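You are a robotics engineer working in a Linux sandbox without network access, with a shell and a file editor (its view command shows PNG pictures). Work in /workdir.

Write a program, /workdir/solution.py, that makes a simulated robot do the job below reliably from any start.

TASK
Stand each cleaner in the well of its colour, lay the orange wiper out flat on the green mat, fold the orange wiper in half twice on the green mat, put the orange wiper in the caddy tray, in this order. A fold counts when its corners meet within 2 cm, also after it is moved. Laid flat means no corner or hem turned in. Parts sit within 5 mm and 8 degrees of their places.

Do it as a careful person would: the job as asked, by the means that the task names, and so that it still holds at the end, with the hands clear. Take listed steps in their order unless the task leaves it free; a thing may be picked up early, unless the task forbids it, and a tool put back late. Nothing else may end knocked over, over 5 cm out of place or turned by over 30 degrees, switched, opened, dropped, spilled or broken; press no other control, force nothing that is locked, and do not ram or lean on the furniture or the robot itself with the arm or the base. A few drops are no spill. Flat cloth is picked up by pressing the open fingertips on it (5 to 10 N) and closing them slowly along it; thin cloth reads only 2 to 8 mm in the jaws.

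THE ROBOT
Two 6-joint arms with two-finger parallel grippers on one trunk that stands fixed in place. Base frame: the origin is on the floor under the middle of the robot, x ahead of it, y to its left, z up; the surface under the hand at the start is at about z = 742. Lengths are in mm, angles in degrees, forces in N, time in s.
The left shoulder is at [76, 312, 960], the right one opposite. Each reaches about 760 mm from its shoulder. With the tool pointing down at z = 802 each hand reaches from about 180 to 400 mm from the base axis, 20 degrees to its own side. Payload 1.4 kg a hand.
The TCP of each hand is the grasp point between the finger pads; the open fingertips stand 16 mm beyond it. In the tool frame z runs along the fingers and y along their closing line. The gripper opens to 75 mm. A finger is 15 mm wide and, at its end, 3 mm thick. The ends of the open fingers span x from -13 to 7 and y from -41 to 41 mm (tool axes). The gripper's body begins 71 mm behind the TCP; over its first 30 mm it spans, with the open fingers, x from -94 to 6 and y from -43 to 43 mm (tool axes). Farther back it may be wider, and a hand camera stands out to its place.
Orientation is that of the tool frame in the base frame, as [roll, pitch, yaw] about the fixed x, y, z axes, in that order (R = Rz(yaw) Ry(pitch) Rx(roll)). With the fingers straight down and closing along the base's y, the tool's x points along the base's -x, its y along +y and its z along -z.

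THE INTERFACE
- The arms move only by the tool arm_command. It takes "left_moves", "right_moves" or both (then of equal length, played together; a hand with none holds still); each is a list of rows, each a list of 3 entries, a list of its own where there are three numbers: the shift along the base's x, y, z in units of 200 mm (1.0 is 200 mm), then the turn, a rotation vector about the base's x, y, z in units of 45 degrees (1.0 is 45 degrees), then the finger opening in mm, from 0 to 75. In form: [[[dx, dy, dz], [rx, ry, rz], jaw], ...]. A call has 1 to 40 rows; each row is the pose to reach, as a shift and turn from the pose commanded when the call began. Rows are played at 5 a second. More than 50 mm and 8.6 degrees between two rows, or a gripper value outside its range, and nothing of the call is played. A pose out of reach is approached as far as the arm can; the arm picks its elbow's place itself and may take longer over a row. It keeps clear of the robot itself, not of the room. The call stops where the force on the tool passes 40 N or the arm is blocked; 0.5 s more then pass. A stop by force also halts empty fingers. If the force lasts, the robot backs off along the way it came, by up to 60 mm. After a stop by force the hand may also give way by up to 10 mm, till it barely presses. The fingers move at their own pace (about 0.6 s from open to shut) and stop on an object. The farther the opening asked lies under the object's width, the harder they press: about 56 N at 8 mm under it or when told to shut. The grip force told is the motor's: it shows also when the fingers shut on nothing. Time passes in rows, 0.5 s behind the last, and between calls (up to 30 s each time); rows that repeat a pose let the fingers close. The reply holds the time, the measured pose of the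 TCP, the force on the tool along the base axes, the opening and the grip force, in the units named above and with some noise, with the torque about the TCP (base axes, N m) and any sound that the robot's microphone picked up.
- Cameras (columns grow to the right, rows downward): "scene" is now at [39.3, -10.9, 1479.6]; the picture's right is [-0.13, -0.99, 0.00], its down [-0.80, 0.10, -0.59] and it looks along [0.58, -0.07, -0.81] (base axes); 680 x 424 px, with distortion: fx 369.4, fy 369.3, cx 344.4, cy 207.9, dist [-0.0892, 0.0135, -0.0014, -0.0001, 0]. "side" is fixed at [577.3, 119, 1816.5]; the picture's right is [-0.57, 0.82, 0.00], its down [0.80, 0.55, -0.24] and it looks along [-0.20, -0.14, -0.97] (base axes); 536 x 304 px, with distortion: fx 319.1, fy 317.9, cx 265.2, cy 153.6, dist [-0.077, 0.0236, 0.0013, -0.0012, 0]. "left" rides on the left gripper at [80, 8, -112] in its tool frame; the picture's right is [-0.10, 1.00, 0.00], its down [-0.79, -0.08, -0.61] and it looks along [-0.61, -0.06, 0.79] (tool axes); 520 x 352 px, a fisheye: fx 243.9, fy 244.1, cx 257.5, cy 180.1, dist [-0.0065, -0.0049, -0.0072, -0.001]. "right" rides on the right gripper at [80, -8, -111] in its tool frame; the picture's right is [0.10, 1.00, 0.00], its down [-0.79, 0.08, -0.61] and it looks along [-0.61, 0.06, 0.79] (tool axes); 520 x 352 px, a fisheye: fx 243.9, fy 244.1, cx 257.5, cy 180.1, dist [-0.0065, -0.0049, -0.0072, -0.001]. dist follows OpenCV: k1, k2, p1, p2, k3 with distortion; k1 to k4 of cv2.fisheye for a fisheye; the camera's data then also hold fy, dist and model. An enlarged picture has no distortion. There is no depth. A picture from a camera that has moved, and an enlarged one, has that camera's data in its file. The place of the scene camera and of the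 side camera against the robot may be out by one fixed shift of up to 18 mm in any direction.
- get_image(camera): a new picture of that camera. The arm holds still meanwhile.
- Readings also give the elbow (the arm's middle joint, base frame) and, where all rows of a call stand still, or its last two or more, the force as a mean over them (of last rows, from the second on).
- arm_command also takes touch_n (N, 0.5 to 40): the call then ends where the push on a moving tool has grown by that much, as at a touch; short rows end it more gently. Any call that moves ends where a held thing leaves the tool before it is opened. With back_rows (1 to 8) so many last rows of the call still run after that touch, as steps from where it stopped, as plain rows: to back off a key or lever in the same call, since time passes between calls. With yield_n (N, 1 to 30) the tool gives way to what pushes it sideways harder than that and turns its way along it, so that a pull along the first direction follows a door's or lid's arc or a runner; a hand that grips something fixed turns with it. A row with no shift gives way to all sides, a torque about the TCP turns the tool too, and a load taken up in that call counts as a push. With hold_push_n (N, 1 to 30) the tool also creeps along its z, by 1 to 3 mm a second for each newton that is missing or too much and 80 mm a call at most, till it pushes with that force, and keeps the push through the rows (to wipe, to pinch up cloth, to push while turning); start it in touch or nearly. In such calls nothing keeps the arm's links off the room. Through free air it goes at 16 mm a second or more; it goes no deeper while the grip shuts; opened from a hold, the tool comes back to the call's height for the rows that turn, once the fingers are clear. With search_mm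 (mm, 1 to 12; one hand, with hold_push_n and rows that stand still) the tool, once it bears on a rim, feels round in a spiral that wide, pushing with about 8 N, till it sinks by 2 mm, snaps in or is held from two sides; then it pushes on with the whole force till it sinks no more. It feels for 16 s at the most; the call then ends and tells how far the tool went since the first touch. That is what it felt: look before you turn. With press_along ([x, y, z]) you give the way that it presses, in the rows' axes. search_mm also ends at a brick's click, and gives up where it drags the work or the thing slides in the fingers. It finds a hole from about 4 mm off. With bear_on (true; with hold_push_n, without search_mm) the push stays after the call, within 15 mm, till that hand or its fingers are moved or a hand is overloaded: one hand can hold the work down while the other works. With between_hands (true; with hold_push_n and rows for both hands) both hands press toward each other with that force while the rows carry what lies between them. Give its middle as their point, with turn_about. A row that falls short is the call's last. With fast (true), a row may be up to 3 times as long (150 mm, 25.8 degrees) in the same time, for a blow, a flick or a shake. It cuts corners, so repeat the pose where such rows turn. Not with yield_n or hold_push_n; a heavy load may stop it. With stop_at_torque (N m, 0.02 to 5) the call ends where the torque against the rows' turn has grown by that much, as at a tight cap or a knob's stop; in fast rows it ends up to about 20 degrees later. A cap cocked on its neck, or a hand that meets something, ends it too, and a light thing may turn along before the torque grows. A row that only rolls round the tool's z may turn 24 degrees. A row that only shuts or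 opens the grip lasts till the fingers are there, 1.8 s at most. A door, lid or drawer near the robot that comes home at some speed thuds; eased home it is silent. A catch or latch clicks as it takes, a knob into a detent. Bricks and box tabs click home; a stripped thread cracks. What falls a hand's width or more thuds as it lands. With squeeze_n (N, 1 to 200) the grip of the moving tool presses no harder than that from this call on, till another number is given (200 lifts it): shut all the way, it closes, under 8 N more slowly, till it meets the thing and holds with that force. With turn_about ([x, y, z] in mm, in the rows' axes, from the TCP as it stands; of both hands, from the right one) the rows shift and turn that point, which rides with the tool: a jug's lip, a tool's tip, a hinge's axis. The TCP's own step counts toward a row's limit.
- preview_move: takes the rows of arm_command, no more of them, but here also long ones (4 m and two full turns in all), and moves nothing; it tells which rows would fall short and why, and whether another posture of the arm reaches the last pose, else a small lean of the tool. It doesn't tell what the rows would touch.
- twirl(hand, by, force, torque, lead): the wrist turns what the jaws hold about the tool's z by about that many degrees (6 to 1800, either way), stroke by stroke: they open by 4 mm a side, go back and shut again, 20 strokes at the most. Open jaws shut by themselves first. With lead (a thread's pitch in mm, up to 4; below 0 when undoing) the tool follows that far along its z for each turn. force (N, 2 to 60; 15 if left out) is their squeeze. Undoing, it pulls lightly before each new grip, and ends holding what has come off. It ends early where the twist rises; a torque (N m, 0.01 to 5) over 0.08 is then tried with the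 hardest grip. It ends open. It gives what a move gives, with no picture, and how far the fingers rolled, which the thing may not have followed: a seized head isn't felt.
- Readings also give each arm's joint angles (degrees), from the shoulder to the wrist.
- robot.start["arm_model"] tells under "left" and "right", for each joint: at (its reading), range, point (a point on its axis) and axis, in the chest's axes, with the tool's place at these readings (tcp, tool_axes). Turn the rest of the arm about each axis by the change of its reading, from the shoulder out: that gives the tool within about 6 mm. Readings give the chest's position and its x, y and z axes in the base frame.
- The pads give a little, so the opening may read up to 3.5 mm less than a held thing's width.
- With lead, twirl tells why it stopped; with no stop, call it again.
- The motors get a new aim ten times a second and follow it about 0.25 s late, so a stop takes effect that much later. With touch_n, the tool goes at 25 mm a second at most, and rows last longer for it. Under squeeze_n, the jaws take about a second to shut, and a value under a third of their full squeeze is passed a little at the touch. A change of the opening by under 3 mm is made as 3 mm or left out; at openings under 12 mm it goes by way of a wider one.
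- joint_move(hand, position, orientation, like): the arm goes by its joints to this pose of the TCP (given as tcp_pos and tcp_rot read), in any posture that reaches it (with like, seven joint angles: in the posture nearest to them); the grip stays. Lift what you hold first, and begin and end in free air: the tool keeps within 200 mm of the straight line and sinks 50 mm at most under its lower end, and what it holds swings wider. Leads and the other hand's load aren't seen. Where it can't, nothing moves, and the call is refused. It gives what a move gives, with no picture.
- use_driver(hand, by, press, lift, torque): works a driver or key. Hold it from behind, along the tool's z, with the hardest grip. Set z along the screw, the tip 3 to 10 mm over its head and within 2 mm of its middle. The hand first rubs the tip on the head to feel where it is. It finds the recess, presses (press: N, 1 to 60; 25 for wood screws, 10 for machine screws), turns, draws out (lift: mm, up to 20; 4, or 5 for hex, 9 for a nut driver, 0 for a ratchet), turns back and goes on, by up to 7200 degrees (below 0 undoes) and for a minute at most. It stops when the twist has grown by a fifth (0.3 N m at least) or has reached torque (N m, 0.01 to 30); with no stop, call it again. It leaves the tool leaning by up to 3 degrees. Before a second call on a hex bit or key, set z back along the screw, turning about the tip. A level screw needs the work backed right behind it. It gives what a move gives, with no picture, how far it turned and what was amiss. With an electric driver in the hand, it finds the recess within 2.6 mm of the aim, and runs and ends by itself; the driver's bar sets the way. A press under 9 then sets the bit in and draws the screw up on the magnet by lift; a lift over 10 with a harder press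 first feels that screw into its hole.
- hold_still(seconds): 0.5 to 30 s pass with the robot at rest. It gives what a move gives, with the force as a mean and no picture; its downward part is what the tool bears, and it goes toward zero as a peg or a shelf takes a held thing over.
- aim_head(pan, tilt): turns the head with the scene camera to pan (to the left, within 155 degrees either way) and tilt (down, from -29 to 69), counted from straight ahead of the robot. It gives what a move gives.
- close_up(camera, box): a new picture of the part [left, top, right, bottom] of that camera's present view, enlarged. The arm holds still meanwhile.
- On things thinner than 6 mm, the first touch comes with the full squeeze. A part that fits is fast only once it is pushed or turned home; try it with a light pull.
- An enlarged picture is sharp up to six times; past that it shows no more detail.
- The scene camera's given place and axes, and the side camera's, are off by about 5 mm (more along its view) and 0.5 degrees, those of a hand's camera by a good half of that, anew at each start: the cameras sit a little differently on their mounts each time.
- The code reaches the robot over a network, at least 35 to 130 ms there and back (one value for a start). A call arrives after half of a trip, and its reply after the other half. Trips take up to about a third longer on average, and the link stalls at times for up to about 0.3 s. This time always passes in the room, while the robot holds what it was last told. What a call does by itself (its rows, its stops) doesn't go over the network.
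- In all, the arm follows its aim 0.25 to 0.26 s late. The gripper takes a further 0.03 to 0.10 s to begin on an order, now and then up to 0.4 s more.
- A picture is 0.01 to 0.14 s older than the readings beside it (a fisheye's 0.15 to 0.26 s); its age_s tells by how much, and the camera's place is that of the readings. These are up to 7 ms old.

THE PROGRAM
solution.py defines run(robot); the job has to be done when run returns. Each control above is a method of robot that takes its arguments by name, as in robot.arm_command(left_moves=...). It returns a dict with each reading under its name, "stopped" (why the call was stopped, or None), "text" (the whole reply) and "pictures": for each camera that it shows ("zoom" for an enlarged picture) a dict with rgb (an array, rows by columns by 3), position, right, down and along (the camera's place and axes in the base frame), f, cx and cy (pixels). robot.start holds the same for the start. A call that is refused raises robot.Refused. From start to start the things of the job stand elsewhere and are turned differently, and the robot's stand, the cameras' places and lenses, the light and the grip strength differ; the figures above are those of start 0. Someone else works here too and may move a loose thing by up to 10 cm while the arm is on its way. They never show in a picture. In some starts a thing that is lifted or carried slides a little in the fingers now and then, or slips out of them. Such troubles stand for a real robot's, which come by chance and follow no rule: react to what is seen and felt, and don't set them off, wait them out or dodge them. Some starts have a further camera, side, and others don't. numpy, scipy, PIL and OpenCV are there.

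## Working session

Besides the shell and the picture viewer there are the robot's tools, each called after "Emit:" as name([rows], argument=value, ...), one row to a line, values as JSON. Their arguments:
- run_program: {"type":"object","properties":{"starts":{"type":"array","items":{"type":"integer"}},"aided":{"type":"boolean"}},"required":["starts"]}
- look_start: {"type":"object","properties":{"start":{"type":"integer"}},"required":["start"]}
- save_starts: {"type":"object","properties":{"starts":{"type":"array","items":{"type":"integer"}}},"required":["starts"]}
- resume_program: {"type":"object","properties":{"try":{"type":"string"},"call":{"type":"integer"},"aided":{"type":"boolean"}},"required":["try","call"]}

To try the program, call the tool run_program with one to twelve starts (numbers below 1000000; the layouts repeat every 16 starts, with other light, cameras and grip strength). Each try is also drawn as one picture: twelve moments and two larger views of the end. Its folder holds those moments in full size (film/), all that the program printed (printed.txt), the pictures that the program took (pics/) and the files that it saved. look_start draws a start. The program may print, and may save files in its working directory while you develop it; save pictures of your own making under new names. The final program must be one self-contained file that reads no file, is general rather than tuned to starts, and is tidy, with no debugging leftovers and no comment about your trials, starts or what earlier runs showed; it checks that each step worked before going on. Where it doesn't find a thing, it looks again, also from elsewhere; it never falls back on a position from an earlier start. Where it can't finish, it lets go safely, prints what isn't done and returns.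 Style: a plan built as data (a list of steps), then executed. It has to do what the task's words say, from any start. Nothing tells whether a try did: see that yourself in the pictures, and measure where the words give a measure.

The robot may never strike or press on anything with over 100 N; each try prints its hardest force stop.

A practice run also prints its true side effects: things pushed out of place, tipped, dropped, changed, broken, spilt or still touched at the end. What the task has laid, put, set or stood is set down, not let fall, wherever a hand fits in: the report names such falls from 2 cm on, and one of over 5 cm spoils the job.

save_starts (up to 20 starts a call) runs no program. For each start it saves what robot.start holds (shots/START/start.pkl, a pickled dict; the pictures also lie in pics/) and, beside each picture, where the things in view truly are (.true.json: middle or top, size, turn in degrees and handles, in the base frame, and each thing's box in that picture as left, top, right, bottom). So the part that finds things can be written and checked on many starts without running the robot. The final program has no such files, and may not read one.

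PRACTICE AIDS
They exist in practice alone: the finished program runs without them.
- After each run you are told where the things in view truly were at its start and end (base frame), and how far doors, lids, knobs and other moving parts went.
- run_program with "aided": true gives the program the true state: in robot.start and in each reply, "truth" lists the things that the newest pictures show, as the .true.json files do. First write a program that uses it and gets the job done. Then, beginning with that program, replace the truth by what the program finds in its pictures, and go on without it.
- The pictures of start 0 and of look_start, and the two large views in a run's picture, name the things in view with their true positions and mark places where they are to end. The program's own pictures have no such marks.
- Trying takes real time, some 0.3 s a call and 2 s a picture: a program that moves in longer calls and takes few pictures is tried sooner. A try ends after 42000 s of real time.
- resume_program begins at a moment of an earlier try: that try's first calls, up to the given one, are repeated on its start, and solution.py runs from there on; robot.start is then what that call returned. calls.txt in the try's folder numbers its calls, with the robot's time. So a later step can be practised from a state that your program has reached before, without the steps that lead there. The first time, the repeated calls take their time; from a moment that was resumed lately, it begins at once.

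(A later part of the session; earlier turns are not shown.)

```bash
cd /workdir && cat dev/expW.py dev/expV.py dev/expX.py dev/setup.py dev/devtools.py
```

```text
def ROLL(h): return np.degrees(np.arcsin(_DEV['rig'].pose(h).rot[2, 1]))
def ZOOM(w, tag, place, r=125): SHOT(w.rig.look_at('scene', at_height(place + r * toward(np.arange(4) * 90), 750)), tag, marks=TC(w.bench)); DIST(tag, w.bench)
def scoop(self, TH=54, OPEN=28, F=3, floor=MAT_Z):
    rig, bench, h = self.rig, self.bench, 'right'
    shape = self.outline(); corners = shape.quad(0)
    end, goal = (near + 0.5 * (far - near) for near, far in (corners[:2], corners[:1:-1]))
    along = unit(goal - end); aside = unit(corners[1] - corners[0]); half = length(corners[1] - end)
    rot = lambda th: turn(vec(-th * leftward(along), 0)) @ tool(heading(along) - 90, 0)
    lip = lambda w: vec(0, -w / 2, 16)
    def now(): return rig.pose(h).pos + rig.pose(h).rot @ lip(rig.width(h))
    def at(ahead, z, th, w, far=0): return Pose(at_height(end + ahead * along + far * aside, z) - rot(th) @ lip(w), rot(th))
    def show(tag):
        LOG(tag, 'lip', (now()[:2] - end) @ along, (now()[:2] - end) @ aside, now()[2], 'roll', ROLL(h), 'F', rig.state[h + '_ft_force'], 'w', rig.width(h))
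        SHOT(rig.look_at(h, now() + 45 * np.vstack([np.eye(3), -np.eye(3)])), tag); DIST(tag, bench)
    self.hover({h: Stance(at(-10, floor + 2, TH, OPEN, half - 2), OPEN, 0)}, 13); self.press([h], F); show('down')
    for ahead, far, look in ((16, half - 2, 0), (17, half - 30, 1), (-8, half - 30, 1), (-8, -8, 1), (10, -8, 1), (22, -8, 1)):
        for _ in range(2):
            miss = end + ahead * along + far * aside - now()[:2]
            if length(miss) > 2: self.rub({h: miss + unit(miss)}, F)
        if look: show('in')
    rig.play({h: [rig.arms[h].told(at(22, MAT_Z + 10, TH, w, -8)) for w in (21, 14, 7, 0, 0)]}, {h: [21, 14, 7, 0, 0]}); show('shut')
    return end, goal, along, at, show
def run2(robot):
    rig, bench, _ = restore(robot, f'/workdir/runs/059_start{START}'); self = Folder(bench); h = 'right'
    end, goal, along, at, show = scoop(self)
    L = length(goal - end)
    for ahead, height, th in ((60, 75, 35), (L / 2, 110, 5), (L - 60, 75, -15), (L - 16, 24, -25)):
        p = at(ahead, MAT_Z + height, th, 0)
        self.lead([{h: Pose(tip_of(p), p.rot)}], 16, self.HEM)
    PEEK(self, 'over', h); ZOOM(self, 'held', goal - 70 * along); LOG('roll', ROLL(h))
    rig.stand({h: [16]})
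    p = at(L + 12, MAT_Z + 22, -15, 0); self.lead([{h: Pose(tip_of(p), p.rot)}], 10)
    self.raise_hands([h], 45); bench.park(h); ZOOM(self, 'q', goal - 70 * along)
    TAG('look'); self.is_quarter()

def run2(robot):
    rig, bench, _ = restore(robot, f'/workdir/runs/059_start{START}'); w = Folder(bench)
    w.fold_once(); TAG('half'); w.is_half()
    w.fold_again(); TAG('quarter'); w.is_quarter()

def ROLL(h): return np.degrees(np.arcsin(_DEV['rig'].pose(h).rot[2, 1]))
def ZOOM(w, tag, place, r=125): SHOT(w.rig.look_at('scene', at_height(place + r * toward(np.arange(4) * 90), 750)), tag, marks=TC(w.bench)); DIST(tag, w.bench)
def run2(robot):
    rig, bench, _ = restore(robot, f'/workdir/runs/059_start{START}'); self = Folder(bench); h = 'left'
    shape = self.outline(); corners = shape.quad(0)
    end = shape.nearest(corners[:2].mean(axis=0)); along = leftward(unit(corners[1] - corners[0])); way = vec(along, 0)
    DEPTH, OPEN, F = 26, 36, 4
    hold = Hold(end + (DEPTH - OPEN / 2) * along, heading(along) - 90, 3, OPEN, sweep=1, period=360, roll=12)
    stance = self.stances({h: hold})[h]
    self.hover({h: stance}, 20); self.press([h], F)
    inner = lambda: (rig.tip(h)[:2] - end) @ along + rig.width(h) / 2
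    LOG('down', inner(), ROLL(h)); HAND(h)
    extra = 6
    for jaw in (29, 22, 15, 10):
        shift = (rig.width(h) - jaw) / 2 + np.clip(DEPTH - inner(), -5, 5) + extra; extra = 0
        self.bear({h: [shifted(rig.reading(h), way * shift * s) for s in (.7, 1, 1)]}, F, {h: [jaw + 3.5, jaw, jaw]})
        LOG('step', shift, 'inner', inner(), 'roll', ROLL(h))
        if jaw in (22, 10): SHOT(rig.look_at(h, rig.tip(h) + 50 * np.vstack([np.eye(3), -np.eye(3)])), 'sweep'); DIST('sweep', bench)
    self.bear({h: [rig.reading(h)] * 3}, F, {h: [0, 0, 0]})
    self.raise_hands([h]); PEEK(self, 'up', h)
    tray = bench.tray[0]
    def leg(place, height, tilt=0): return {h: Pose(at_height(place, MAT_Z + height), turn([-tilt, 0, 0]) @ tool(0, 0))}
    self.lead([leg(end + 60 * along, 90), leg(end + 110 * along, 150), leg(tray + [0, -270], 150)], 20, self.HEM); PEEK(self, 'hang', h); ZOOM(self, 'hang', tray + [40, -290], 150)
    for left, height, tilt in ((-250, 118, 0), (-200, 80, 10), (-125, 50, 25), (-35, 48, 30), (25, 30, 30), (62, 16, 20)):
        self.lead([leg(tray + [0, left], height, tilt)], 16, self.HEM)
        if left in (-200, -35, 62): PEEK(self, 'tow', h)
    rig.stand({h: [18]})
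    self.lead([leg(tray + [0, 76], 30, 10), leg(tray + [0, 76], 70, 0)], 12)
    bench.park(h); ZOOM(self, 'tray', tray)

def furnish(bench):
    for name, (ahead, left, half, top) in bench.NEIGHBOURS.items(): bench.things[name] = Block(bench.on_mat(ahead, left), 0, half, TABLE_Z, top)
    for c in CLEANERS: bench.things['seat ' + c.name] = Post(bench.on_mat(64, 327 + c.seat), c.radius, 744 + c.height)
    bench.things.pop('caddy', None); bench.tray = bench.on_mat(-66, 325), 0
    for name, (ahead, left, half, top) in Caddy.PARTS.items(): bench.things[name] = Block(bench.on_mat(64 + ahead, 327 + left), 0, half, TABLE_Z, top)

def setup(robot):
    rig = Rig(robot); bench = Bench(rig); w = Wiper(bench)
    if 'green mat' not in _DEV.get('truth', {}):
        for t in robot.start.get('truth', []): _DEV.setdefault('truth', {})[t['name']] = t
    bench.park(*HANDS); bench.find_mat(); LOG('mat', bench.mat, bench.mat_yaw, rig.scene_error.pos, TRUTH('green mat')['top'])
    d = bench.mat - TRUTH('green mat')['top'][:2]
    furnish(bench)
    for n in ('contact cleaner can', 'alcohol bottle', 'swab tube', 'grease pen'):
        t = TRUTH(n)
        if t: bench.things[n] = Post(vec(t['centre'][:2]) + d, t['size'][0] / 2, t['foot_top_z'][1])
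    for h in HANDS: bench.true_arm(h)
    save(rig, bench)
    return rig, bench, w

def save(rig, bench):
    _pickle.dump(dict(errors={h: rig.arms[h].errors for h in HANDS}, scene=tuple(rig.scene_error), mat=bench.mat, yaw=bench.mat_yaw, things={k: (type(v).__name__, tuple(v)) for k, v in bench.things.items()}, truth=_DEV['truth']), open('state.pkl', 'wb'))

def restore(robot, folder):
    for cam in ('scene', 'left', 'right'):
        r = robot.get_image(camera=cam); robot.start.setdefault('pictures', {})[cam] = r['pictures'][cam]
        robot.start.update({k: v for k, v in r.items() if k != 'pictures'})
    rig = Rig(robot); bench = Bench(rig); w = Wiper(bench); s = _pickle.load(open(folder + '/state.pkl', 'rb'))
    for h in HANDS: rig.arms[h].errors = s['errors'][h]
    rig.scene_error = Pose(*s['scene']); bench.mat, bench.mat_yaw = s['mat'], s['yaw']; _DEV['truth'] = s['truth']; _DEV['rig'] = rig
    bench.things = {k: globals()[n](*v) for k, (n, v) in s['things'].items()}; furnish(bench)
    return rig, bench, w

def run(robot):
    try: run2(robot)
    except Trouble as e:
        LOG('TROUBLE', e)
        for h in HANDS: HAND(h, 'end')
    except Exception:
        import traceback; LOG('CRASH', traceback.format_exc()); print('CRASH')


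# ================================================================ DEV ONLY
import pickle as _pickle, time as _time, os as _os
from PIL import Image as _Image
np.set_printoptions(precision=1, suppress=True, linewidth=200)
_DEV = dict(n=0, rig=None, t0=_time.time(), pics=0)
def LOG(*a):
    rig = _DEV['rig']
    with open('dev.log', 'a') as f:
        print(f"[{_DEV['n']} t{rig.state['t']:.0f}]" if rig else '', *[round(float(x), 1) if isinstance(x, (float, np.floating)) else x for x in a], file=f)
def TRUTH(name):
    return _DEV.setdefault('truth', {}).get(name)
def CLOTH(tag=''):
    t = TRUTH('orange wiper')
    if t: LOG(tag, 'CLOTH', np.array(t['own_corners']).astype(int).tolist(), 'top', t['top_z'], 'open', str(t['lies_open']))
    return t
def HAND(h, tag=''):
    rig = _DEV['rig']; s = rig.state
    LOG(tag, h, 'tip', rig.tip(h), 'az', heading(-leftward(rig.pose(h).rot[:2, 1])), 'lean', np.degrees(np.arcsin(-rig.pose(h).rot[2, 0])), 'F', s[h + '_ft_force'], 'w', s[h + '_width'], s[h + '_gripper_force'])
def SHOT(pic, tag, marks=(), lines=(), extra=None):
    _os.makedirs('my', exist_ok=True); _DEV['pics'] += 1
    name = f"my/{_DEV['pics']:03d}_{tag}"
    im = np.ascontiguousarray(pic.rgb.copy())
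    for l in lines:
        cv2.polylines(im, [np.int32(pic.pixels(l).round())], False, (0, 255, 255), 1)
    for m in marks:
        cv2.drawMarker(im, tuple(int(v) for v in pic.pixels(np.asarray(m, float)).round()), (0, 0, 255), cv2.MARKER_CROSS, 9, 1)
    _Image.fromarray(im).save(name + '.jpg', quality=88)
    rig = _DEV['rig']
    _pickle.dump(dict(pic={k: v for k, v in pic.__dict__.items() if k != 'rgb'}, png=cv2.imencode('.png', pic.rgb)[1], truth=dict(_DEV.get('truth', {})), n=_DEV['n'],
                      poses={h: tuple(rig.pose(h)) for h in HANDS}, widths={h: rig.width(h) for h in HANDS}, extra=_plain(extra)), open(name + '.pkl', 'wb'))
def TAG(t): _DEV['tag'] = t
def TC(bench): return np.array(TRUTH('orange wiper')['own_corners']) + vec(bench.mat - TRUTH('green mat')['top'][:2], 0)
def DIST(tag, bench):
    t = TRUTH('orange wiper')
    if not t: return
    c = TC(bench); LOG(tag, 'C', c.round().astype(int).tolist(), 'd', [int(length(c[i] - c[j])) for i, j in ((0, 1), (1, 2), (2, 3), (3, 0), (0, 2), (1, 3))], 'top', t['top_z'], 'open', str(t['lies_open']))
def SEEN(w, picture, shape):
    tag = _DEV.pop('tag', 'look')
    SHOT(picture, tag, marks=TC(w.bench) if TRUTH('orange wiper') else [], extra=dict(border=shape.points, mat=w.bench.mat, yaw=w.bench.mat_yaw))
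    DIST(f'== {tag} {shape.share:.3f}', w.bench)
def PEEK(w, tag, hand): SHOT(w.rig.look(hand), tag); DIST(tag, w.bench); HAND(hand)
def ARCH(w, tag, a, u):
    SHOT(w.rig.look('right'), tag, extra=dict(a=a, u=u)); HAND('right', tag)
    if TRUTH('orange wiper'): LOG('   rel', ((TC(w.bench) - w.rig.tip('right')) @ np.array([vec(u, 0), vec(leftward(u), 0), UP]).T).round().astype(int).tolist(), 'top', _DEV['top'])
def FLAPS(w, a, u):
    if TRUTH('orange wiper'): _DEV['top'] = (TC(w.bench)[:, :2] - a) @ leftward(u) > 0; LOG('flaps', (TC(w.bench)[:, :2] - a) @ leftward(u))
def EDGE(): return 3 + 3 * (START % 2)
def LIMIT(w):
    if w.rig.state['t'] > _DEV.get('limit', 1e9): raise RuntimeError('time limit')
def _plain(x):
    if isinstance(x, dict): return {k: _plain(v) for k, v in x.items()}
    if isinstance(x, (list, tuple)): return [_plain(v) for v in x]
    if isinstance(x, Picture): return _plain(x.__dict__)
    return x
def KEEP(name, data): _pickle.dump(_plain(data), open(name + '.pkl', 'wb'))
START = int(_os.getcwd().split('start')[-1].split('_')[0]) if 'start' in _os.getcwd() else 0
_call = Rig.call
def _devcall(self, control, **k):
    _DEV['rig'] = self
    for t in self.state.get('truth', []): _DEV.setdefault('truth', {})[t['name']] = t
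    r = _call(self, control, **k); _DEV['n'] += 1
    for t in r.get('truth', []): _DEV.setdefault('truth', {})[t['name']] = t
    if r.get('stopped'): LOG('  stop:', r['stopped'][:150])
    known = ('t:', 'left_', 'right_', 'left joints allow', 'right joints allow', 'chest', 'head pan', 'taken', 'stopped', 'stops so far')
    odd = [l for l in r['text'].split('\n') if l and not l.startswith(known) and 'it has an f' not in l]
    if odd: LOG('  text:', ' | '.join(odd)[:300])
    return r
Rig.call = _devcall
def MARK(spots):
    import glob
    f = sorted(glob.glob('my/*.pkl'))[-1]; d = _pickle.load(open(f, 'rb')); d['extra']['spots'] = [np.array(s) for s in spots]; _pickle.dump(d, open(f, 'wb'))
def ERR(bench, cleaner, rod):
    t = TRUTH(cleaner.name); m = TRUTH('green mat')
    if not (t and m and rod): return ''
    return f"err {rod.top + rod.axis * cleaner.height / 2 - t['centre'] - vec(bench.mat - m['top'][:2], 0)} tilt {t['tilt']}"
def DEPTH(): return 44
def JAWS(w, tag):
    DIST(tag, w.bench); LOG('   tips', [w.rig.tip(h) for h in HANDS], [w.rig.width(h) for h in HANDS])
    if _DEV.get('jaws'): SHOT(w.rig.look_at('right', w.rig.tip('right') + 80 * np.vstack([np.eye(3), -np.eye(3)])), 'j' + tag)
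def ALONG(shape=None):
    if shape: _DEV['along'] = 48 if START % 2 and shape.share > .8 else 32
    return _DEV['along']
_play = Rig.play
def _devplay(self, tracks, jaws=None, **options):
    bench = _DEV.get('bench')
    if bench:
        for h, track in tracks.items():
            c = min((self.arms[h].clearance(q, gripper_points(self.jaw[h]), [t]), k, tip_of(q).round().tolist()) for q in map(self.arms[h].true, track[::-2]) for k, t in bench.things.items() if 'shoulder' not in k)
            if c[0] < 14: LOG('  near', h, *c)
    return _play(self, tracks, jaws, **options)
Rig.play = _devplay
def CORNERS(w, place, u):
    if TRUTH('orange wiper'): return ((TC(w.bench) - at_height(place, MAT_Z)) @ np.array([vec(u, 0), vec(leftward(u), 0), UP]).T).round().astype(int).tolist()
def JAWS(w, tag):
    if _DEV.get('jaws'): SHOT(w.rig.look('right'), 'j' + tag); DIST(tag, w.bench); LOG('   tips', [w.rig.tip(h) for h in HANDS], [w.rig.width(h) for h in HANDS])
def SPLAY(): return 8 * (START % 2)
def CURTAIN(w, tag):
    if w.shares[-1] < .5: return
    t = np.array([w.rig.tip(h) for h in HANDS]); m = t.mean(0)
    SHOT(w.rig.look_at('scene', [m + [dx, dy, 0] for dx in (-60, 60) for dy in (-170, 170)] + [at_height(m + [-90 if tag == 'near' else -300, 0, 0], 742)]), 'c' + tag); DIST(tag, w.bench)
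    LOG('   dirs', [np.degrees(np.arcsin(w.rig.pose(h).rot[:2, 2])).round() for h in HANDS], [round(azimuth_of(w.rig.pose(h))) for h in HANDS], t.round().tolist())
def BEGIN(step):
    n = step.action.__name__
    if _DEV['rig'] and _DEV['rig'].state['t'] > _DEV.get('limit', 1e9) and n == 'spread': raise Trouble('time limit')
    if n == 'fold_once': LOG('FLAT')
    _DEV['after'] = dict(fold_once='half', fold_again='quarter').get(n)
def SEEN(w, picture, shape):
    tag = _DEV.pop('tag', 'look')
    if _DEV.get('after'): TAG(_DEV.pop('after'))
    SHOT(picture, tag, marks=TC(w.bench) if TRUTH('orange wiper') else [], extra=dict(border=shape.points, mat=w.bench.mat, yaw=w.bench.mat_yaw))
    DIST(f'== {tag} {shape.share:.3f}', w.bench)
    if tag in ('half', 'quarter'):
        q = shape.quad(w.FIRST if tag == 'half' else w.SECOND)
        for k in ((0, 3) if tag == 'half' else (0,)): SHOT(w.rig.look_at('scene', at_height(q[k] + 45 * toward(np.arange(4) * 90), 745)), tag + f'_zoom{k}', extra=dict(q=q, mat=w.bench.mat))
CFG = dict(way=1, inset=16, opening=56, roll=4, over=1.2)
def WAY(): return CFG['way']
def VIEW(w, tag): SHOT(w.rig.look_at('scene', at_height(vec(385, w.bench.mat[1] - 70) + 170 * toward(np.arange(4) * 90), 750)), tag)
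```

```bash
cd /workdir && cat src/10_geometry.py src/20_rig.py src/30_vision.py
```

```text
"""Stand four cleaners in their wells, then spread, fold and stow a wiper.

Lengths are in mm and angles in degrees. Places are given in a frame that is
the robot's base frame as the scene camera sees it, levelled on the green mat.
"""
import contextlib
import functools
import itertools
from collections import namedtuple

import cv2
import numpy as np
from scipy import ndimage, optimize
from scipy.spatial import KDTree
from scipy.spatial.transform import Rotation

HANDS = ("left", "right")
OTHER = {"left": "right", "right": "left"}
SIDE = {"left": 1.0, "right": -1.0}
UP = np.array([0.0, 0.0, 1.0])

MAT_Z, MAT_SIZE = 742.0, 381.0
TABLE_Z = 740.0
WIPER_SIZE = 296.0
FINGERTIP = np.array([0.0, 0.0, 14.0])

Pose = namedtuple("Pose", "pos rot")


class Trouble(Exception):
    """A step did not work out."""


# ---------------------------------------------------------------- geometry

def vec(*parts):
    return np.hstack(parts).astype(float)


def length(v):
    return np.linalg.norm(v, axis=-1)


def unit(v):
    return v / np.maximum(length(v), 1e-9)[..., None]


def heading(v):
    return np.degrees(np.arctan2(v[..., 1], v[..., 0]))


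def toward(angle):
    angle = np.radians(angle)
    return np.stack([np.cos(angle), np.sin(angle)], axis=-1)


def leftward(v):
    return np.stack([-v[..., 1], v[..., 0]], axis=-1)


def wrap(angle, period=360.0):
    return (angle + period / 2) % period - period / 2


def at_height(xy, z):
    xy = np.asarray(xy, float)[..., :2]
    return np.concatenate([xy, np.broadcast_to(z, xy.shape[:-1])[..., None]], axis=-1)


def turn(rotvec):
    shape = np.shape(rotvec)[:-1] + (3, 3)
    return Rotation.from_rotvec(np.reshape(rotvec, (-1, 3)), degrees=True).as_matrix().reshape(shape)


def turn_between(start, end):
    return Rotation.from_matrix(end @ start.T).as_rotvec(degrees=True)


def tool(azimuth, lean):
    """Tool axes with a level closing line and the fingers leaning toward azimuth."""
    angles = np.stack(np.broadcast_arrays(azimuth, np.negative(lean)), axis=-1)
    return Rotation.from_euler("ZY", angles, degrees=True).as_matrix() * [-1.0, 1.0, -1.0]


def azimuth_of(pose):
    return heading(-leftward(pose.rot[:2, 1]))


def lean_of(pose):
    return np.degrees(np.arcsin(-pose.rot[2, 0]))


def tip_pose(point, rot):
    """The pose that puts the fingertips at a point."""
    return Pose(point - rot @ FINGERTIP, rot)


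def tip_of(pose):
    return pose.pos + pose.rot @ FINGERTIP


def stacked(poses):
    return Pose(*map(np.array, zip(*poses)))


def shifted(pose, shift):
    return Pose(pose.pos + shift, pose.rot)


def between(start, end, share):
    return Pose(start.pos + share * (end.pos - start.pos),
                turn(share * turn_between(start.rot, end.rot)) @ start.rot)


# --------------------------------------------------------- arm and gripper

class Arm:
    """The joints of one arm, and how far the hand truly lies from its readings."""

    LIMITS = np.array([[-110.0, -60, 26, -88, -70, -118], [110, 118, 170, 88, 70, 118]])
    WRIST, MOTOR = vec(44.0, 0.0, 166.3), 42.0  # from the wrist to the TCP; the radius of the wrist's motor
    SAG = vec(0, 0.065, 0.1, 0.25, 0.7, 0)  # degrees for each N m that a joint bears
    # The errors are: six joint zeros, shift and tilt of the base, turn and shift of the camera.
    USUAL_ERRORS = vec(0, -0.6, 0.3, np.zeros(6), 0.1, -0.7, np.zeros(6))
    ERROR_SPREAD = vec(0.5, 0.5, 0.5, 1.3, 1.5, 3, 5, 5, 5, 0.2, 0.3, 0.3, 0.3, 0.3, 2.8, 2.8, 2.8)

    def __init__(self, hand):
        self.base = vec(60, 300 * SIDE[hand], 960)
        self.errors = self.USUAL_ERRORS

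    def lower(self, by):
        """Take note that the hand is truly lower than was thought."""
        self.errors = self.errors - by * np.eye(len(self.errors))[8]

    def bearing(self, point):
        return heading(point[..., :2] - self.base[:2])

    def angles(self, pose):
        """Joint angles, from the base to the wrist, for one pose or an array of them."""
        upper_arm, forearm = 264.0, np.hypot(245.0, 60.0)
        wrist = pose.pos - pose.rot @ self.WRIST - self.base
        swing = heading(wrist)
        hand = turn(-np.multiply.outer(swing, UP)) @ pose.rot * [-1, 1, -1]
        pitch = np.arctan2(hand[..., 0, 2], hand[..., 2, 2])
        out = length(wrist[..., :2]) - 20.0 + 74.0 * np.sin(pitch)
        rise = wrist[..., 2] + 74.0 * np.cos(pitch)
        bend = np.arccos(np.clip((out ** 2 + rise ** 2 - upper_arm ** 2 - forearm ** 2)
                                 / (2 * upper_arm * forearm), -1, 1))
        shoulder = np.arctan2(out, rise) - np.arctan2(forearm * np.sin(bend), upper_arm + forearm * np.cos(bend))
        elbow = bend + np.arctan2(60.0, 245.0)
        return np.degrees(np.stack([np.radians(swing), shoulder, elbow, pitch + np.pi - shoulder - elbow,
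                                    -np.arcsin(np.clip(hand[..., 1, 2], -1, 1)),
                                    np.arctan2(hand[..., 1, 0], hand[..., 1, 1])], axis=-1))

    def links(self, angles):
        """Axis and place of each joint, and the pose of the tool."""
        axes, places, place, rot = [], [], self.base, np.eye(3)
        chain = ((2, (20, 0, 0)), (1, (0, 0, 264)), (1, (-60, 0, 245)),
                 (1, (0, 0, -74)), (0, (0, 0, 0)), (2, (-44, 0, -166.3)))
        for angle, (axis, link) in zip(angles - [0, 0, 0, 180, 0, 0], chain):
            axes.append(rot[:, axis])
            places.append(place)
            rot = rot @ turn(angle * np.eye(3)[axis])
            place = place + rot @ link
        return np.array(axes), np.array(places), Pose(place, rot * [-1, 1, -1])

    def slack(self, angles):
        """How far the joints stand from their readings."""
        axes, places, pose = self.links(angles)
        centres = np.vstack([(places[1:4] + places[2:5]) / 2,
                             places[4] + [[0, 0, 30], [15, 0, 90]] @ pose.rot.T])
        moments = np.cross(centres - places[:, None], -0.00981 * UP) * vec(1.2, 1.0, 0.4, 0.4, 0.7)[:, None]
        return self.errors[:6] + self.SAG * np.triu(np.einsum("jmk,jk->jm", moments, axes), -1).sum(axis=1)

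    def true(self, read):
        angles, tilt = self.angles(read), turn(vec(self.errors[9:11], 0))
        pose = self.links(angles + self.slack(angles))[2]
        return Pose(self.base + self.errors[6:9] + tilt @ (pose.pos - self.base), tilt @ pose.rot)

    def true_angles(self, pose):
        tilt = turn(vec(self.errors[9:11], 0))
        return self.angles(Pose(self.base + (pose.pos - self.base - self.errors[6:9]) @ tilt, tilt.T @ pose.rot))

    def told(self, pose):
        """What the arm has to read for the hand to be truly at this pose."""
        angles = self.true_angles(pose)
        return self.links(angles - self.slack(angles))[2]

    def room(self, pose):
        """Degrees left to the nearest joint limit; below 0 if out of reach."""
        angles = self.true_angles(pose) - self.errors[:6]
        return np.minimum(angles - self.LIMITS[0], self.LIMITS[1] - angles).min(axis=-1)

    def motor(self, pose):
        """The middle of the motor that stands out from the wrist, for one pose or an array of them."""
        wrist = pose.pos - pose.rot @ self.WRIST
        return wrist + 70 * unit(np.cross(pose.rot[..., 2], at_height(leftward(wrist[..., :2] - self.base[:2]), 0)))

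    def limbs(self, pose):
        """The upper arm, the forearm and the wrist, as obstacles to the other hand."""
        joints, motor = self.links(self.true_angles(pose))[1], self.motor(pose)
        return [Link(joints[1], joints[2], 60.0), Link(joints[2], joints[3], 55.0),
                Link(joints[3], motor, self.MOTOR), Link(joints[4], motor, self.MOTOR)]

    def clearance(self, pose, points, obstacles):
        """The least distance from points of the tool, and from the wrist's motor, to the obstacles."""
        motor = self.motor(pose)
        return np.min([clearance(pose, points, obstacles)]
                      + [thing.distance(motor) - self.MOTOR for thing in obstacles if not isinstance(thing, Wall)], axis=0)

    def camera(self, read, mount):
        """The true pose of a camera that is said to sit at mount in the tool frame."""
        pose = self.true(read)
        return Pose(pose.pos + pose.rot @ (mount.pos + self.errors[14:]),
                    pose.rot @ turn(self.errors[11:14]) @ mount.rot)

    def swing_to(self, start, end, draw):
        """Poses on the way that turns all joints evenly, with the hand drawn in on the way by draw."""
        first, last = self.angles(start), self.angles(end)
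        poses = []
        for share in np.linspace(0, 1, 21)[1:-1]:
            pose = self.links(first + (last - first) * share)[2]
            poses.append(shifted(pose, vec(-draw * np.sin(np.pi * share) * toward(self.bearing(pose.pos)), 0)))
        return poses + [end]


def gripper_points(opening):
    """Points on the surface of the hand, in the tool frame."""
    points = []
    for z, back, thick in ((15, -8, 3), (5, -13, 4), (-5, -21, 7), (-16, -30, 10), (-28, -41, 15),
                           (-39, -55, 22), (-48, -72, 29), (-55, -95, 31), (-70, -95, 31)):
        for x in np.linspace(back, 7, 2 + int(-back / 14)):
            points += [(x, side * (opening / 2 + out), z)
                       for side in (-1, 1) for out in np.linspace(0, thick, 2 + thick // 16)]
    points += itertools.product(np.linspace(-94, 6, 8), np.linspace(-46, 46, 7), (-64, -88))
    for z in (-105, -125, -145, -170, -200, -240):
        points += [(*(vec(-44, 0) + 32 * toward(angle)), z) for angle in range(0, 360, 30)]
    points += itertools.product(range(0, 70, 16), (-9, 9), [-126])
    points += itertools.product((75, 106), (-22, 0, 22), (-108, -141))
    return np.array(points, float)


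class Post(namedtuple("Post", "centre radius top")):
    """An upright cylinder that stands on the table."""

    def distance(self, points):
        flat = np.sqrt((points[..., 0] - self.centre[0]) ** 2 + (points[..., 1] - self.centre[1]) ** 2)
        return outside(flat - self.radius, points[..., 2] - self.top)


class Block(namedtuple("Block", "centre yaw half bottom top")):
    """An upright box."""

    def distance(self, points):
        (cos, sin), x, y = toward(self.yaw), points[..., 0] - self.centre[0], points[..., 1] - self.centre[1]
        flat = outside(abs(x * cos + y * sin) - self.half[0], abs(y * cos - x * sin) - self.half[1])
        return outside(flat, np.maximum(points[..., 2] - self.top, self.bottom - points[..., 2]))


class Wall(namedtuple("Wall", "point normal")):
    """An upright plane; the free side is the one that the normal points to."""

    def distance(self, points):
        return (points[..., :2] - self.point) @ self.normal


class Link(namedtuple("Link", "start end radius")):
    """A rod with round ends."""

    def distance(self, points):
        along = self.end - self.start
        share = np.clip((points - self.start) @ along / (along @ along), 0, 1)
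        return length(points - self.start - share[..., None] * along) - self.radius


class Cloud(KDTree):
    """A thing that is known by points on its surface."""

    def distance(self, points):
        return self.query(points, distance_upper_bound=90)[0].clip(max=90) - 8


def walls_between(tips):
    """For each hand, a wall half way to the other hand's fingertips, if that hand is at work too."""
    return {hand: [Wall((tip + tips[OTHER[hand]])[:2] / 2, unit((tip - tips[OTHER[hand]])[:2]))]
            if len(tips) > 1 else [] for hand, tip in tips.items()}


def outside(a, b):
    return np.sqrt(np.maximum(a, 0) ** 2 + np.maximum(b, 0) ** 2) + np.minimum(np.maximum(a, b), 0)


def placed(pose, points):
    """Where points of the tool are, for one pose or an array of them."""
    return points @ np.swapaxes(pose.rot, -1, -2) + pose.pos[..., None, :]


def clearance(pose, points, obstacles):
    """The least distance from points of the tool to the obstacles, for one pose or an array of them."""
    cloud = placed(pose, points)
    return np.min([thing.distance(cloud).min(axis=-1) for thing in obstacles], axis=0)


ROBOT_BODY = {"shelf": Block(vec(0, 0), 0.0, (173.0, 410.0), 800.0, 868.0),
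              "left shoulder": Post(vec(60, 300), 76.0, 1030.0), "right shoulder": Post(vec(60, -300), 76.0, 1030.0)}
TABLE = Block(vec(0, 0), 0.0, (2000.0, 2000.0), 0.0, MAT_Z)


# ------------------------------------------------------- cameras and motion

class Picture:
    """A picture together with the place and lens of its camera."""

    def __init__(self, data):
        self.rgb = data["rgb"]
        self.pos = np.array(data["position"], float)
        axes = np.array([data["right"], data["down"], data["along"]], float).T
        self.rot = Rotation.from_matrix(axes).as_matrix()
        self.lens = np.array([[data["f"], 0, data["cx"]], [0, data.get("fy", data["f"]), data["cy"]], [0, 0, 1.0]])
        self.dist = np.array(data["dist"], float) if "dist" in data else np.zeros(5)
        self.fisheye = data.get("model") == "fisheye"
        self.size = vec(self.rgb.shape[1], self.rgb.shape[0])

    def pixels(self, points):
        x, y, z = np.moveaxis((np.asarray(points, float) - self.pos) @ self.rot, -1, 0)
        if self.fisheye:
            off = np.maximum(np.hypot(x, y), 1e-9)
            angle = np.minimum(np.arctan2(off, z), 1.3)
            scale = angle * np.polyval(vec(self.dist[::-1], 1), angle ** 2) / off
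            x, y = x * scale, y * scale
        else:
            k1, k2, p1, p2, k3 = self.dist
            x, y = x / np.maximum(z, 1e-3), y / np.maximum(z, 1e-3)
            r2 = x * x + y * y
            scale = np.polyval([k3, k2, k1, 1], np.minimum(r2, 2.5))
            x, y = (x * scale + 2 * p1 * x * y + p2 * (r2 + 2 * x * x),
                    y * scale + 2 * p2 * x * y + p1 * (r2 + 2 * y * y))
        return np.stack([x, y], axis=-1) * self.lens.diagonal()[:2] + self.lens[:2, 2]

    def rays(self, pixels):
        pixels = np.asarray(pixels, float)
        flat = pixels.reshape(-1, 1, 2)
        if not len(flat):
            return np.zeros((0, 3))
        if self.fisheye:
            plane = cv2.fisheye.undistortPoints(flat, self.lens, self.dist)
        else:
            plane = cv2.undistortPointsIter(flat, self.lens, self.dist, None, None, (3, 20, 1e-6))
        return unit(at_height(plane.reshape(pixels.shape), 1.0)) @ self.rot.T

    def places(self, pixels, z):
        """Where the rays through these pixels come down to height z."""
        return strike(self.pos, self.rays(pixels), z)

    def inside(self, pixels, margin=0):
        return np.all((pixels >= margin) & (pixels <= self.size - 1 - margin), axis=-1)


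def strike(origin, rays, z):
    return origin[:2] + rays[..., :2] * ((z - origin[2]) / np.minimum(rays[..., 2], -1e-3))[..., None]


def sample(image, pixels):
    """Interpolated values of an image at any array of pixel places."""
    if image.ndim == 3:
        return np.stack([sample(image[..., k], pixels) for k in range(image.shape[2])], axis=-1)
    return ndimage.map_coordinates(image, [pixels[..., 1], pixels[..., 0]], np.float32, order=1, mode="nearest")


class Rig:
    """The robot, with the corrections found for its arms and its scene camera."""

    def __init__(self, robot):
        self.robot = robot
        self.state = dict(robot.start)
        self.arms = {hand: Arm(hand) for hand in HANDS}
        self.jaw = {hand: min(75.0, self.width(hand)) for hand in HANDS}
        self.scene_error = Pose(np.zeros(3), np.eye(3))
        self.lenses = dict(robot.start["pictures"])
        self.mounts = {hand: self.mount(hand, Picture(self.lenses[hand])) for hand in HANDS}

    def call(self, control, **arguments):
        try:
            reply = getattr(self.robot, control)(**arguments)
        except self.robot.Refused as refusal:
            raise Trouble(f"{control} was refused: {refusal}") from None
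        self.state.update(reply)
        return reply

    def reading(self, hand):
        return Pose(vec(self.state[hand + "_tcp_pos"]),
                    Rotation.from_euler("xyz", self.state[hand + "_tcp_rot"], degrees=True).as_matrix())

    def pose(self, hand):
        return self.arms[hand].true(self.reading(hand))

    def tip(self, hand):
        return tip_of(self.pose(hand))

    def width(self, hand):
        return self.state[hand + "_width"]

    def mount(self, hand, picture):
        read = self.reading(hand)
        return Pose((picture.pos - read.pos) @ read.rot, read.rot.T @ picture.rot)

    def placed(self, camera, data):
        picture = Picture(data)
        if camera == "scene":
            picture.pos, picture.rot = picture.pos + self.scene_error.pos, self.scene_error.rot @ picture.rot
        else:
            picture.pos, picture.rot = self.arms[camera].camera(self.reading(camera), self.mount(camera, picture))
        return picture

    def look(self, camera):
        self.lenses[camera] = self.call("get_image", camera=camera)["pictures"][camera]
        return self.placed(camera, self.lenses[camera])

    def view(self, camera):
        """The geometry of a camera's whole view as it is now, without a new picture."""
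        picture = self.placed(camera, self.lenses[camera])
        if camera != "scene":
            picture.pos, picture.rot = self.arms[camera].camera(self.reading(camera), self.mounts[camera])
        return picture

    def look_at(self, camera, points):
        """An enlarged picture that takes in these points."""
        view = self.view(camera)
        pixels = np.clip(view.pixels(points).reshape(-1, 2), 0, view.size)
        middle = (pixels.min(axis=0) + pixels.max(axis=0)) / 2
        half = np.minimum(np.maximum(np.ptp(pixels, axis=0) / 2 + 2, view.size / 12), view.size / 2)
        middle = np.clip(middle, half, view.size - half)
        box = [int(edge) for edge in vec(middle - half, middle + half)]
        return self.placed(camera, self.call("close_up", camera=camera, box=box)["pictures"]["zoom"])

    def wait(self, seconds):
        self.call("hold_still", seconds=seconds)

    def play(self, tracks, jaws=None, **options):
        """Play one reading a row for each hand in tracks; tell why the motion stopped, if it did."""
        count = len(next(iter(tracks.values())))
        openings = {hand: np.broadcast_to((jaws or {}).get(hand, self.jaw[hand]), count) for hand in tracks}
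        origins, done = {hand: self.reading(hand) for hand in tracks}, 0
        while done < count:
            rows = {hand: np.array([[(pose.pos - origins[hand].pos) / 200, turn_between(origins[hand].rot, pose.rot) / 45]
                                    for pose in track[done:done + 40]]) for hand, track in tracks.items()}
            # A call holds 40 rows at most, and its turn is kept well under half a circle.
            take = min(np.argmax(np.append(length(part[:, 1]) > 2.2, True)) for part in rows.values())
            stopped = self.call("arm_command", **options, **{
                hand + "_moves": [row.tolist() + [float(jaw)] for row, jaw in zip(part[:take], openings[hand][done:])]
                for hand, part in rows.items()})["stopped"]
            done += take
            origins = {hand: track[done - 1] for hand, track in tracks.items()}
            self.jaw.update({hand: float(openings[hand][done - 1]) for hand in tracks})
            if stopped:
                return stopped
            for hand, goal in origins.items():
                if "hold_push_n" not in options and length(self.reading(hand).pos - goal.pos) > 38:
                    return f"the {hand} hand fell short"
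        return None

    def try_move(self, routes, step=44.0, jaws=None, **options):
        """Lead the hands through their waypoints together, at up to step mm a row; tell why they stopped early."""
        routes = {hand: [self.reading(hand)] + [self.arms[hand].told(pose) for pose in
                                                (route if isinstance(route, list) else [route])]
                  for hand, route in routes.items()}
        legs = np.max([[max(length(b.pos - a.pos) / step, length(turn_between(a.rot, b.rot)) / 7.4, 1e-3)
                        for a, b in zip(route, route[1:])] for route in routes.values()], axis=0)
        ends = np.cumsum(vec(0, legs))
        pace = np.ones(int(np.ceil(ends[-1])) + (1 if ends[-1] > 2 else 0))
        pace[[0, -1]] = 0.5 if ends[-1] > 2 else 1.0
        marks = np.interp(np.cumsum(pace) / pace.sum() * ends[-1], ends, np.arange(len(ends)))
        leg = np.minimum(marks.astype(int), len(legs) - 1)
        tracks = {hand: [between(route[k], route[k + 1], mark - k) for k, mark in zip(leg, marks)]
                  for hand, route in routes.items()}
        return self.play(tracks, jaws, **options)

    def move(self, routes, step=44.0, jaws=None, **options):
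        stopped = self.try_move(routes, step, jaws, **options)
        if stopped:
            raise Trouble(f"a move ended early: {stopped}")

    def nudge(self, hand, pose):
        """Make a short move and let the hand come to rest."""
        start, goal = self.reading(hand), self.arms[hand].told(pose)
        count = 1 + int(max(length(goal.pos - start.pos) / 8, length(turn_between(start.rot, goal.rot)) / 4))
        stopped = self.play({hand: [between(start, goal, (k + 1) / count) for k in range(count)] + [goal]})
        if stopped:
            raise Trouble(f"a move ended early: {stopped}")

    def settle(self, poses, within=1.5):
        """Correct the hands till they rest at these poses."""
        for _ in range(4):
            if max(length(tip_of(pose) - self.tip(hand)) for hand, pose in poses.items()) < within:
                return
            self.move(poses, step=15)

    def stand(self, jaws, **options):
        """Play rows that stand still; jaws holds each hand's openings, one a row."""
        return self.play({hand: [self.reading(hand)] * len(row) for hand, row in jaws.items()}, jaws, **options)


# ------------------------------------------------------------------- seeing

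# Hue from, hue to, least saturation and least brightness.
COLOURS = {"mat": (80, 185, 0.12, 0.14), "orange": (15, 36, 0.5, 0.14), "red": (-15, 15, 0.6, 0.14),
           "blue": (195, 235, 0.45, 0.14), "green": (105, 160, 0.48, 0.14), "yellow": (35.5, 58, 0.52, 0.26)}


def hsv(rgb):
    shape = rgb.shape
    return cv2.cvtColor(np.float32(rgb).reshape(-1, 1, 3) / 255, cv2.COLOR_RGB2HSV).reshape(shape)


def coloured(rgb, colour):
    low, high, saturation, brightness = COLOURS[colour]
    hue, sat, value = np.moveaxis(hsv(rgb), -1, 0)
    return (abs(wrap(hue - (low + high) / 2)) < (high - low) / 2) & (sat > saturation) & (value > brightness)


def mask_of(picture, colour):
    smooth = cv2.GaussianBlur(np.float32(picture.rgb), (0, 0), 0.8)
    return ndimage.binary_opening(coloured(smooth, colour))


def largest(mask):
    labels, count = ndimage.label(mask)
    return labels == 1 + np.argmax(np.bincount(labels.ravel(), minlength=count + 2)[1:])


def outline(mask):
    contours = cv2.findContours(np.uint8(mask), cv2.RETR_EXTERNAL, cv2.CHAIN_APPROX_NONE)[0]
    return max(contours, key=len)[:, 0].astype(float) if contours else np.zeros((0, 2))


def mat_border(picture):
    """Pixels on the line between the mat and the bare table."""
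    border = outline(largest(mask_of(picture, "mat")))
    if len(border) < 100:
        return border[:0]
    normal = leftward(unit(np.roll(border, -3, axis=0) - np.roll(border, 3, axis=0)))
    across = border[:, None] + normal[:, None] * np.arange(-4, 4.1, 0.25)[:, None]
    rgb = sample(picture.rgb, across)
    grey = rgb.mean(axis=-1)
    dark, light = grey[:, :4].mean(axis=1), grey[:, -4:].mean(axis=1)
    good = (light > dark + 35) & (rgb[:, -1, 2] > 0.72 * light) & picture.inside(border, 5)
    share = np.clip((grey - dark[:, None]) / np.maximum(light - dark, 1)[:, None], 0, 1)
    return (border + normal * (4.125 - 0.25 * share.sum(axis=1))[:, None])[good]


def mat_misfit(origin, rays, centre, yaw):
    """By what angle, in mrad, each ray misses the border of the mat."""
    place = strike(origin, rays, MAT_Z)
    offset, axis = place - centre, toward(yaw)
    miss = np.maximum(abs(offset @ axis), abs(offset @ leftward(axis))) - MAT_SIZE / 2
    return 1000 * miss / length(at_height(place, MAT_Z) - origin)


def robust_fit(misses, start, scales, prior=lambda x: (), weight=1.0):
    """Least squares in which misses beyond each of the scales in turn count less and less."""
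    def residuals(x, scale):
        miss = misses(x)
        return vec(weight * scale * np.sign(miss) * np.sqrt(np.log1p((miss / scale) ** 2)), prior(x))

    for scale in scales:
        start = optimize.least_squares(residuals, start, args=(scale,), x_scale="jac", max_nfev=40).x
    return start


def finger_end(brightness, near):
    """The pixel place of the topmost point of the dark finger that ends near this pixel."""
    grid = near + np.stack(np.meshgrid(np.arange(-22, 22.1, 0.25), np.arange(-20, 32.1, 0.25)), axis=-1)
    patch = sample(brightness, grid)
    dark = np.percentile(patch, 6)
    finger = largest(patch < dark + 0.35 * (np.percentile(patch, 55) - dark))
    return grid[finger][:12].mean(axis=0)
```

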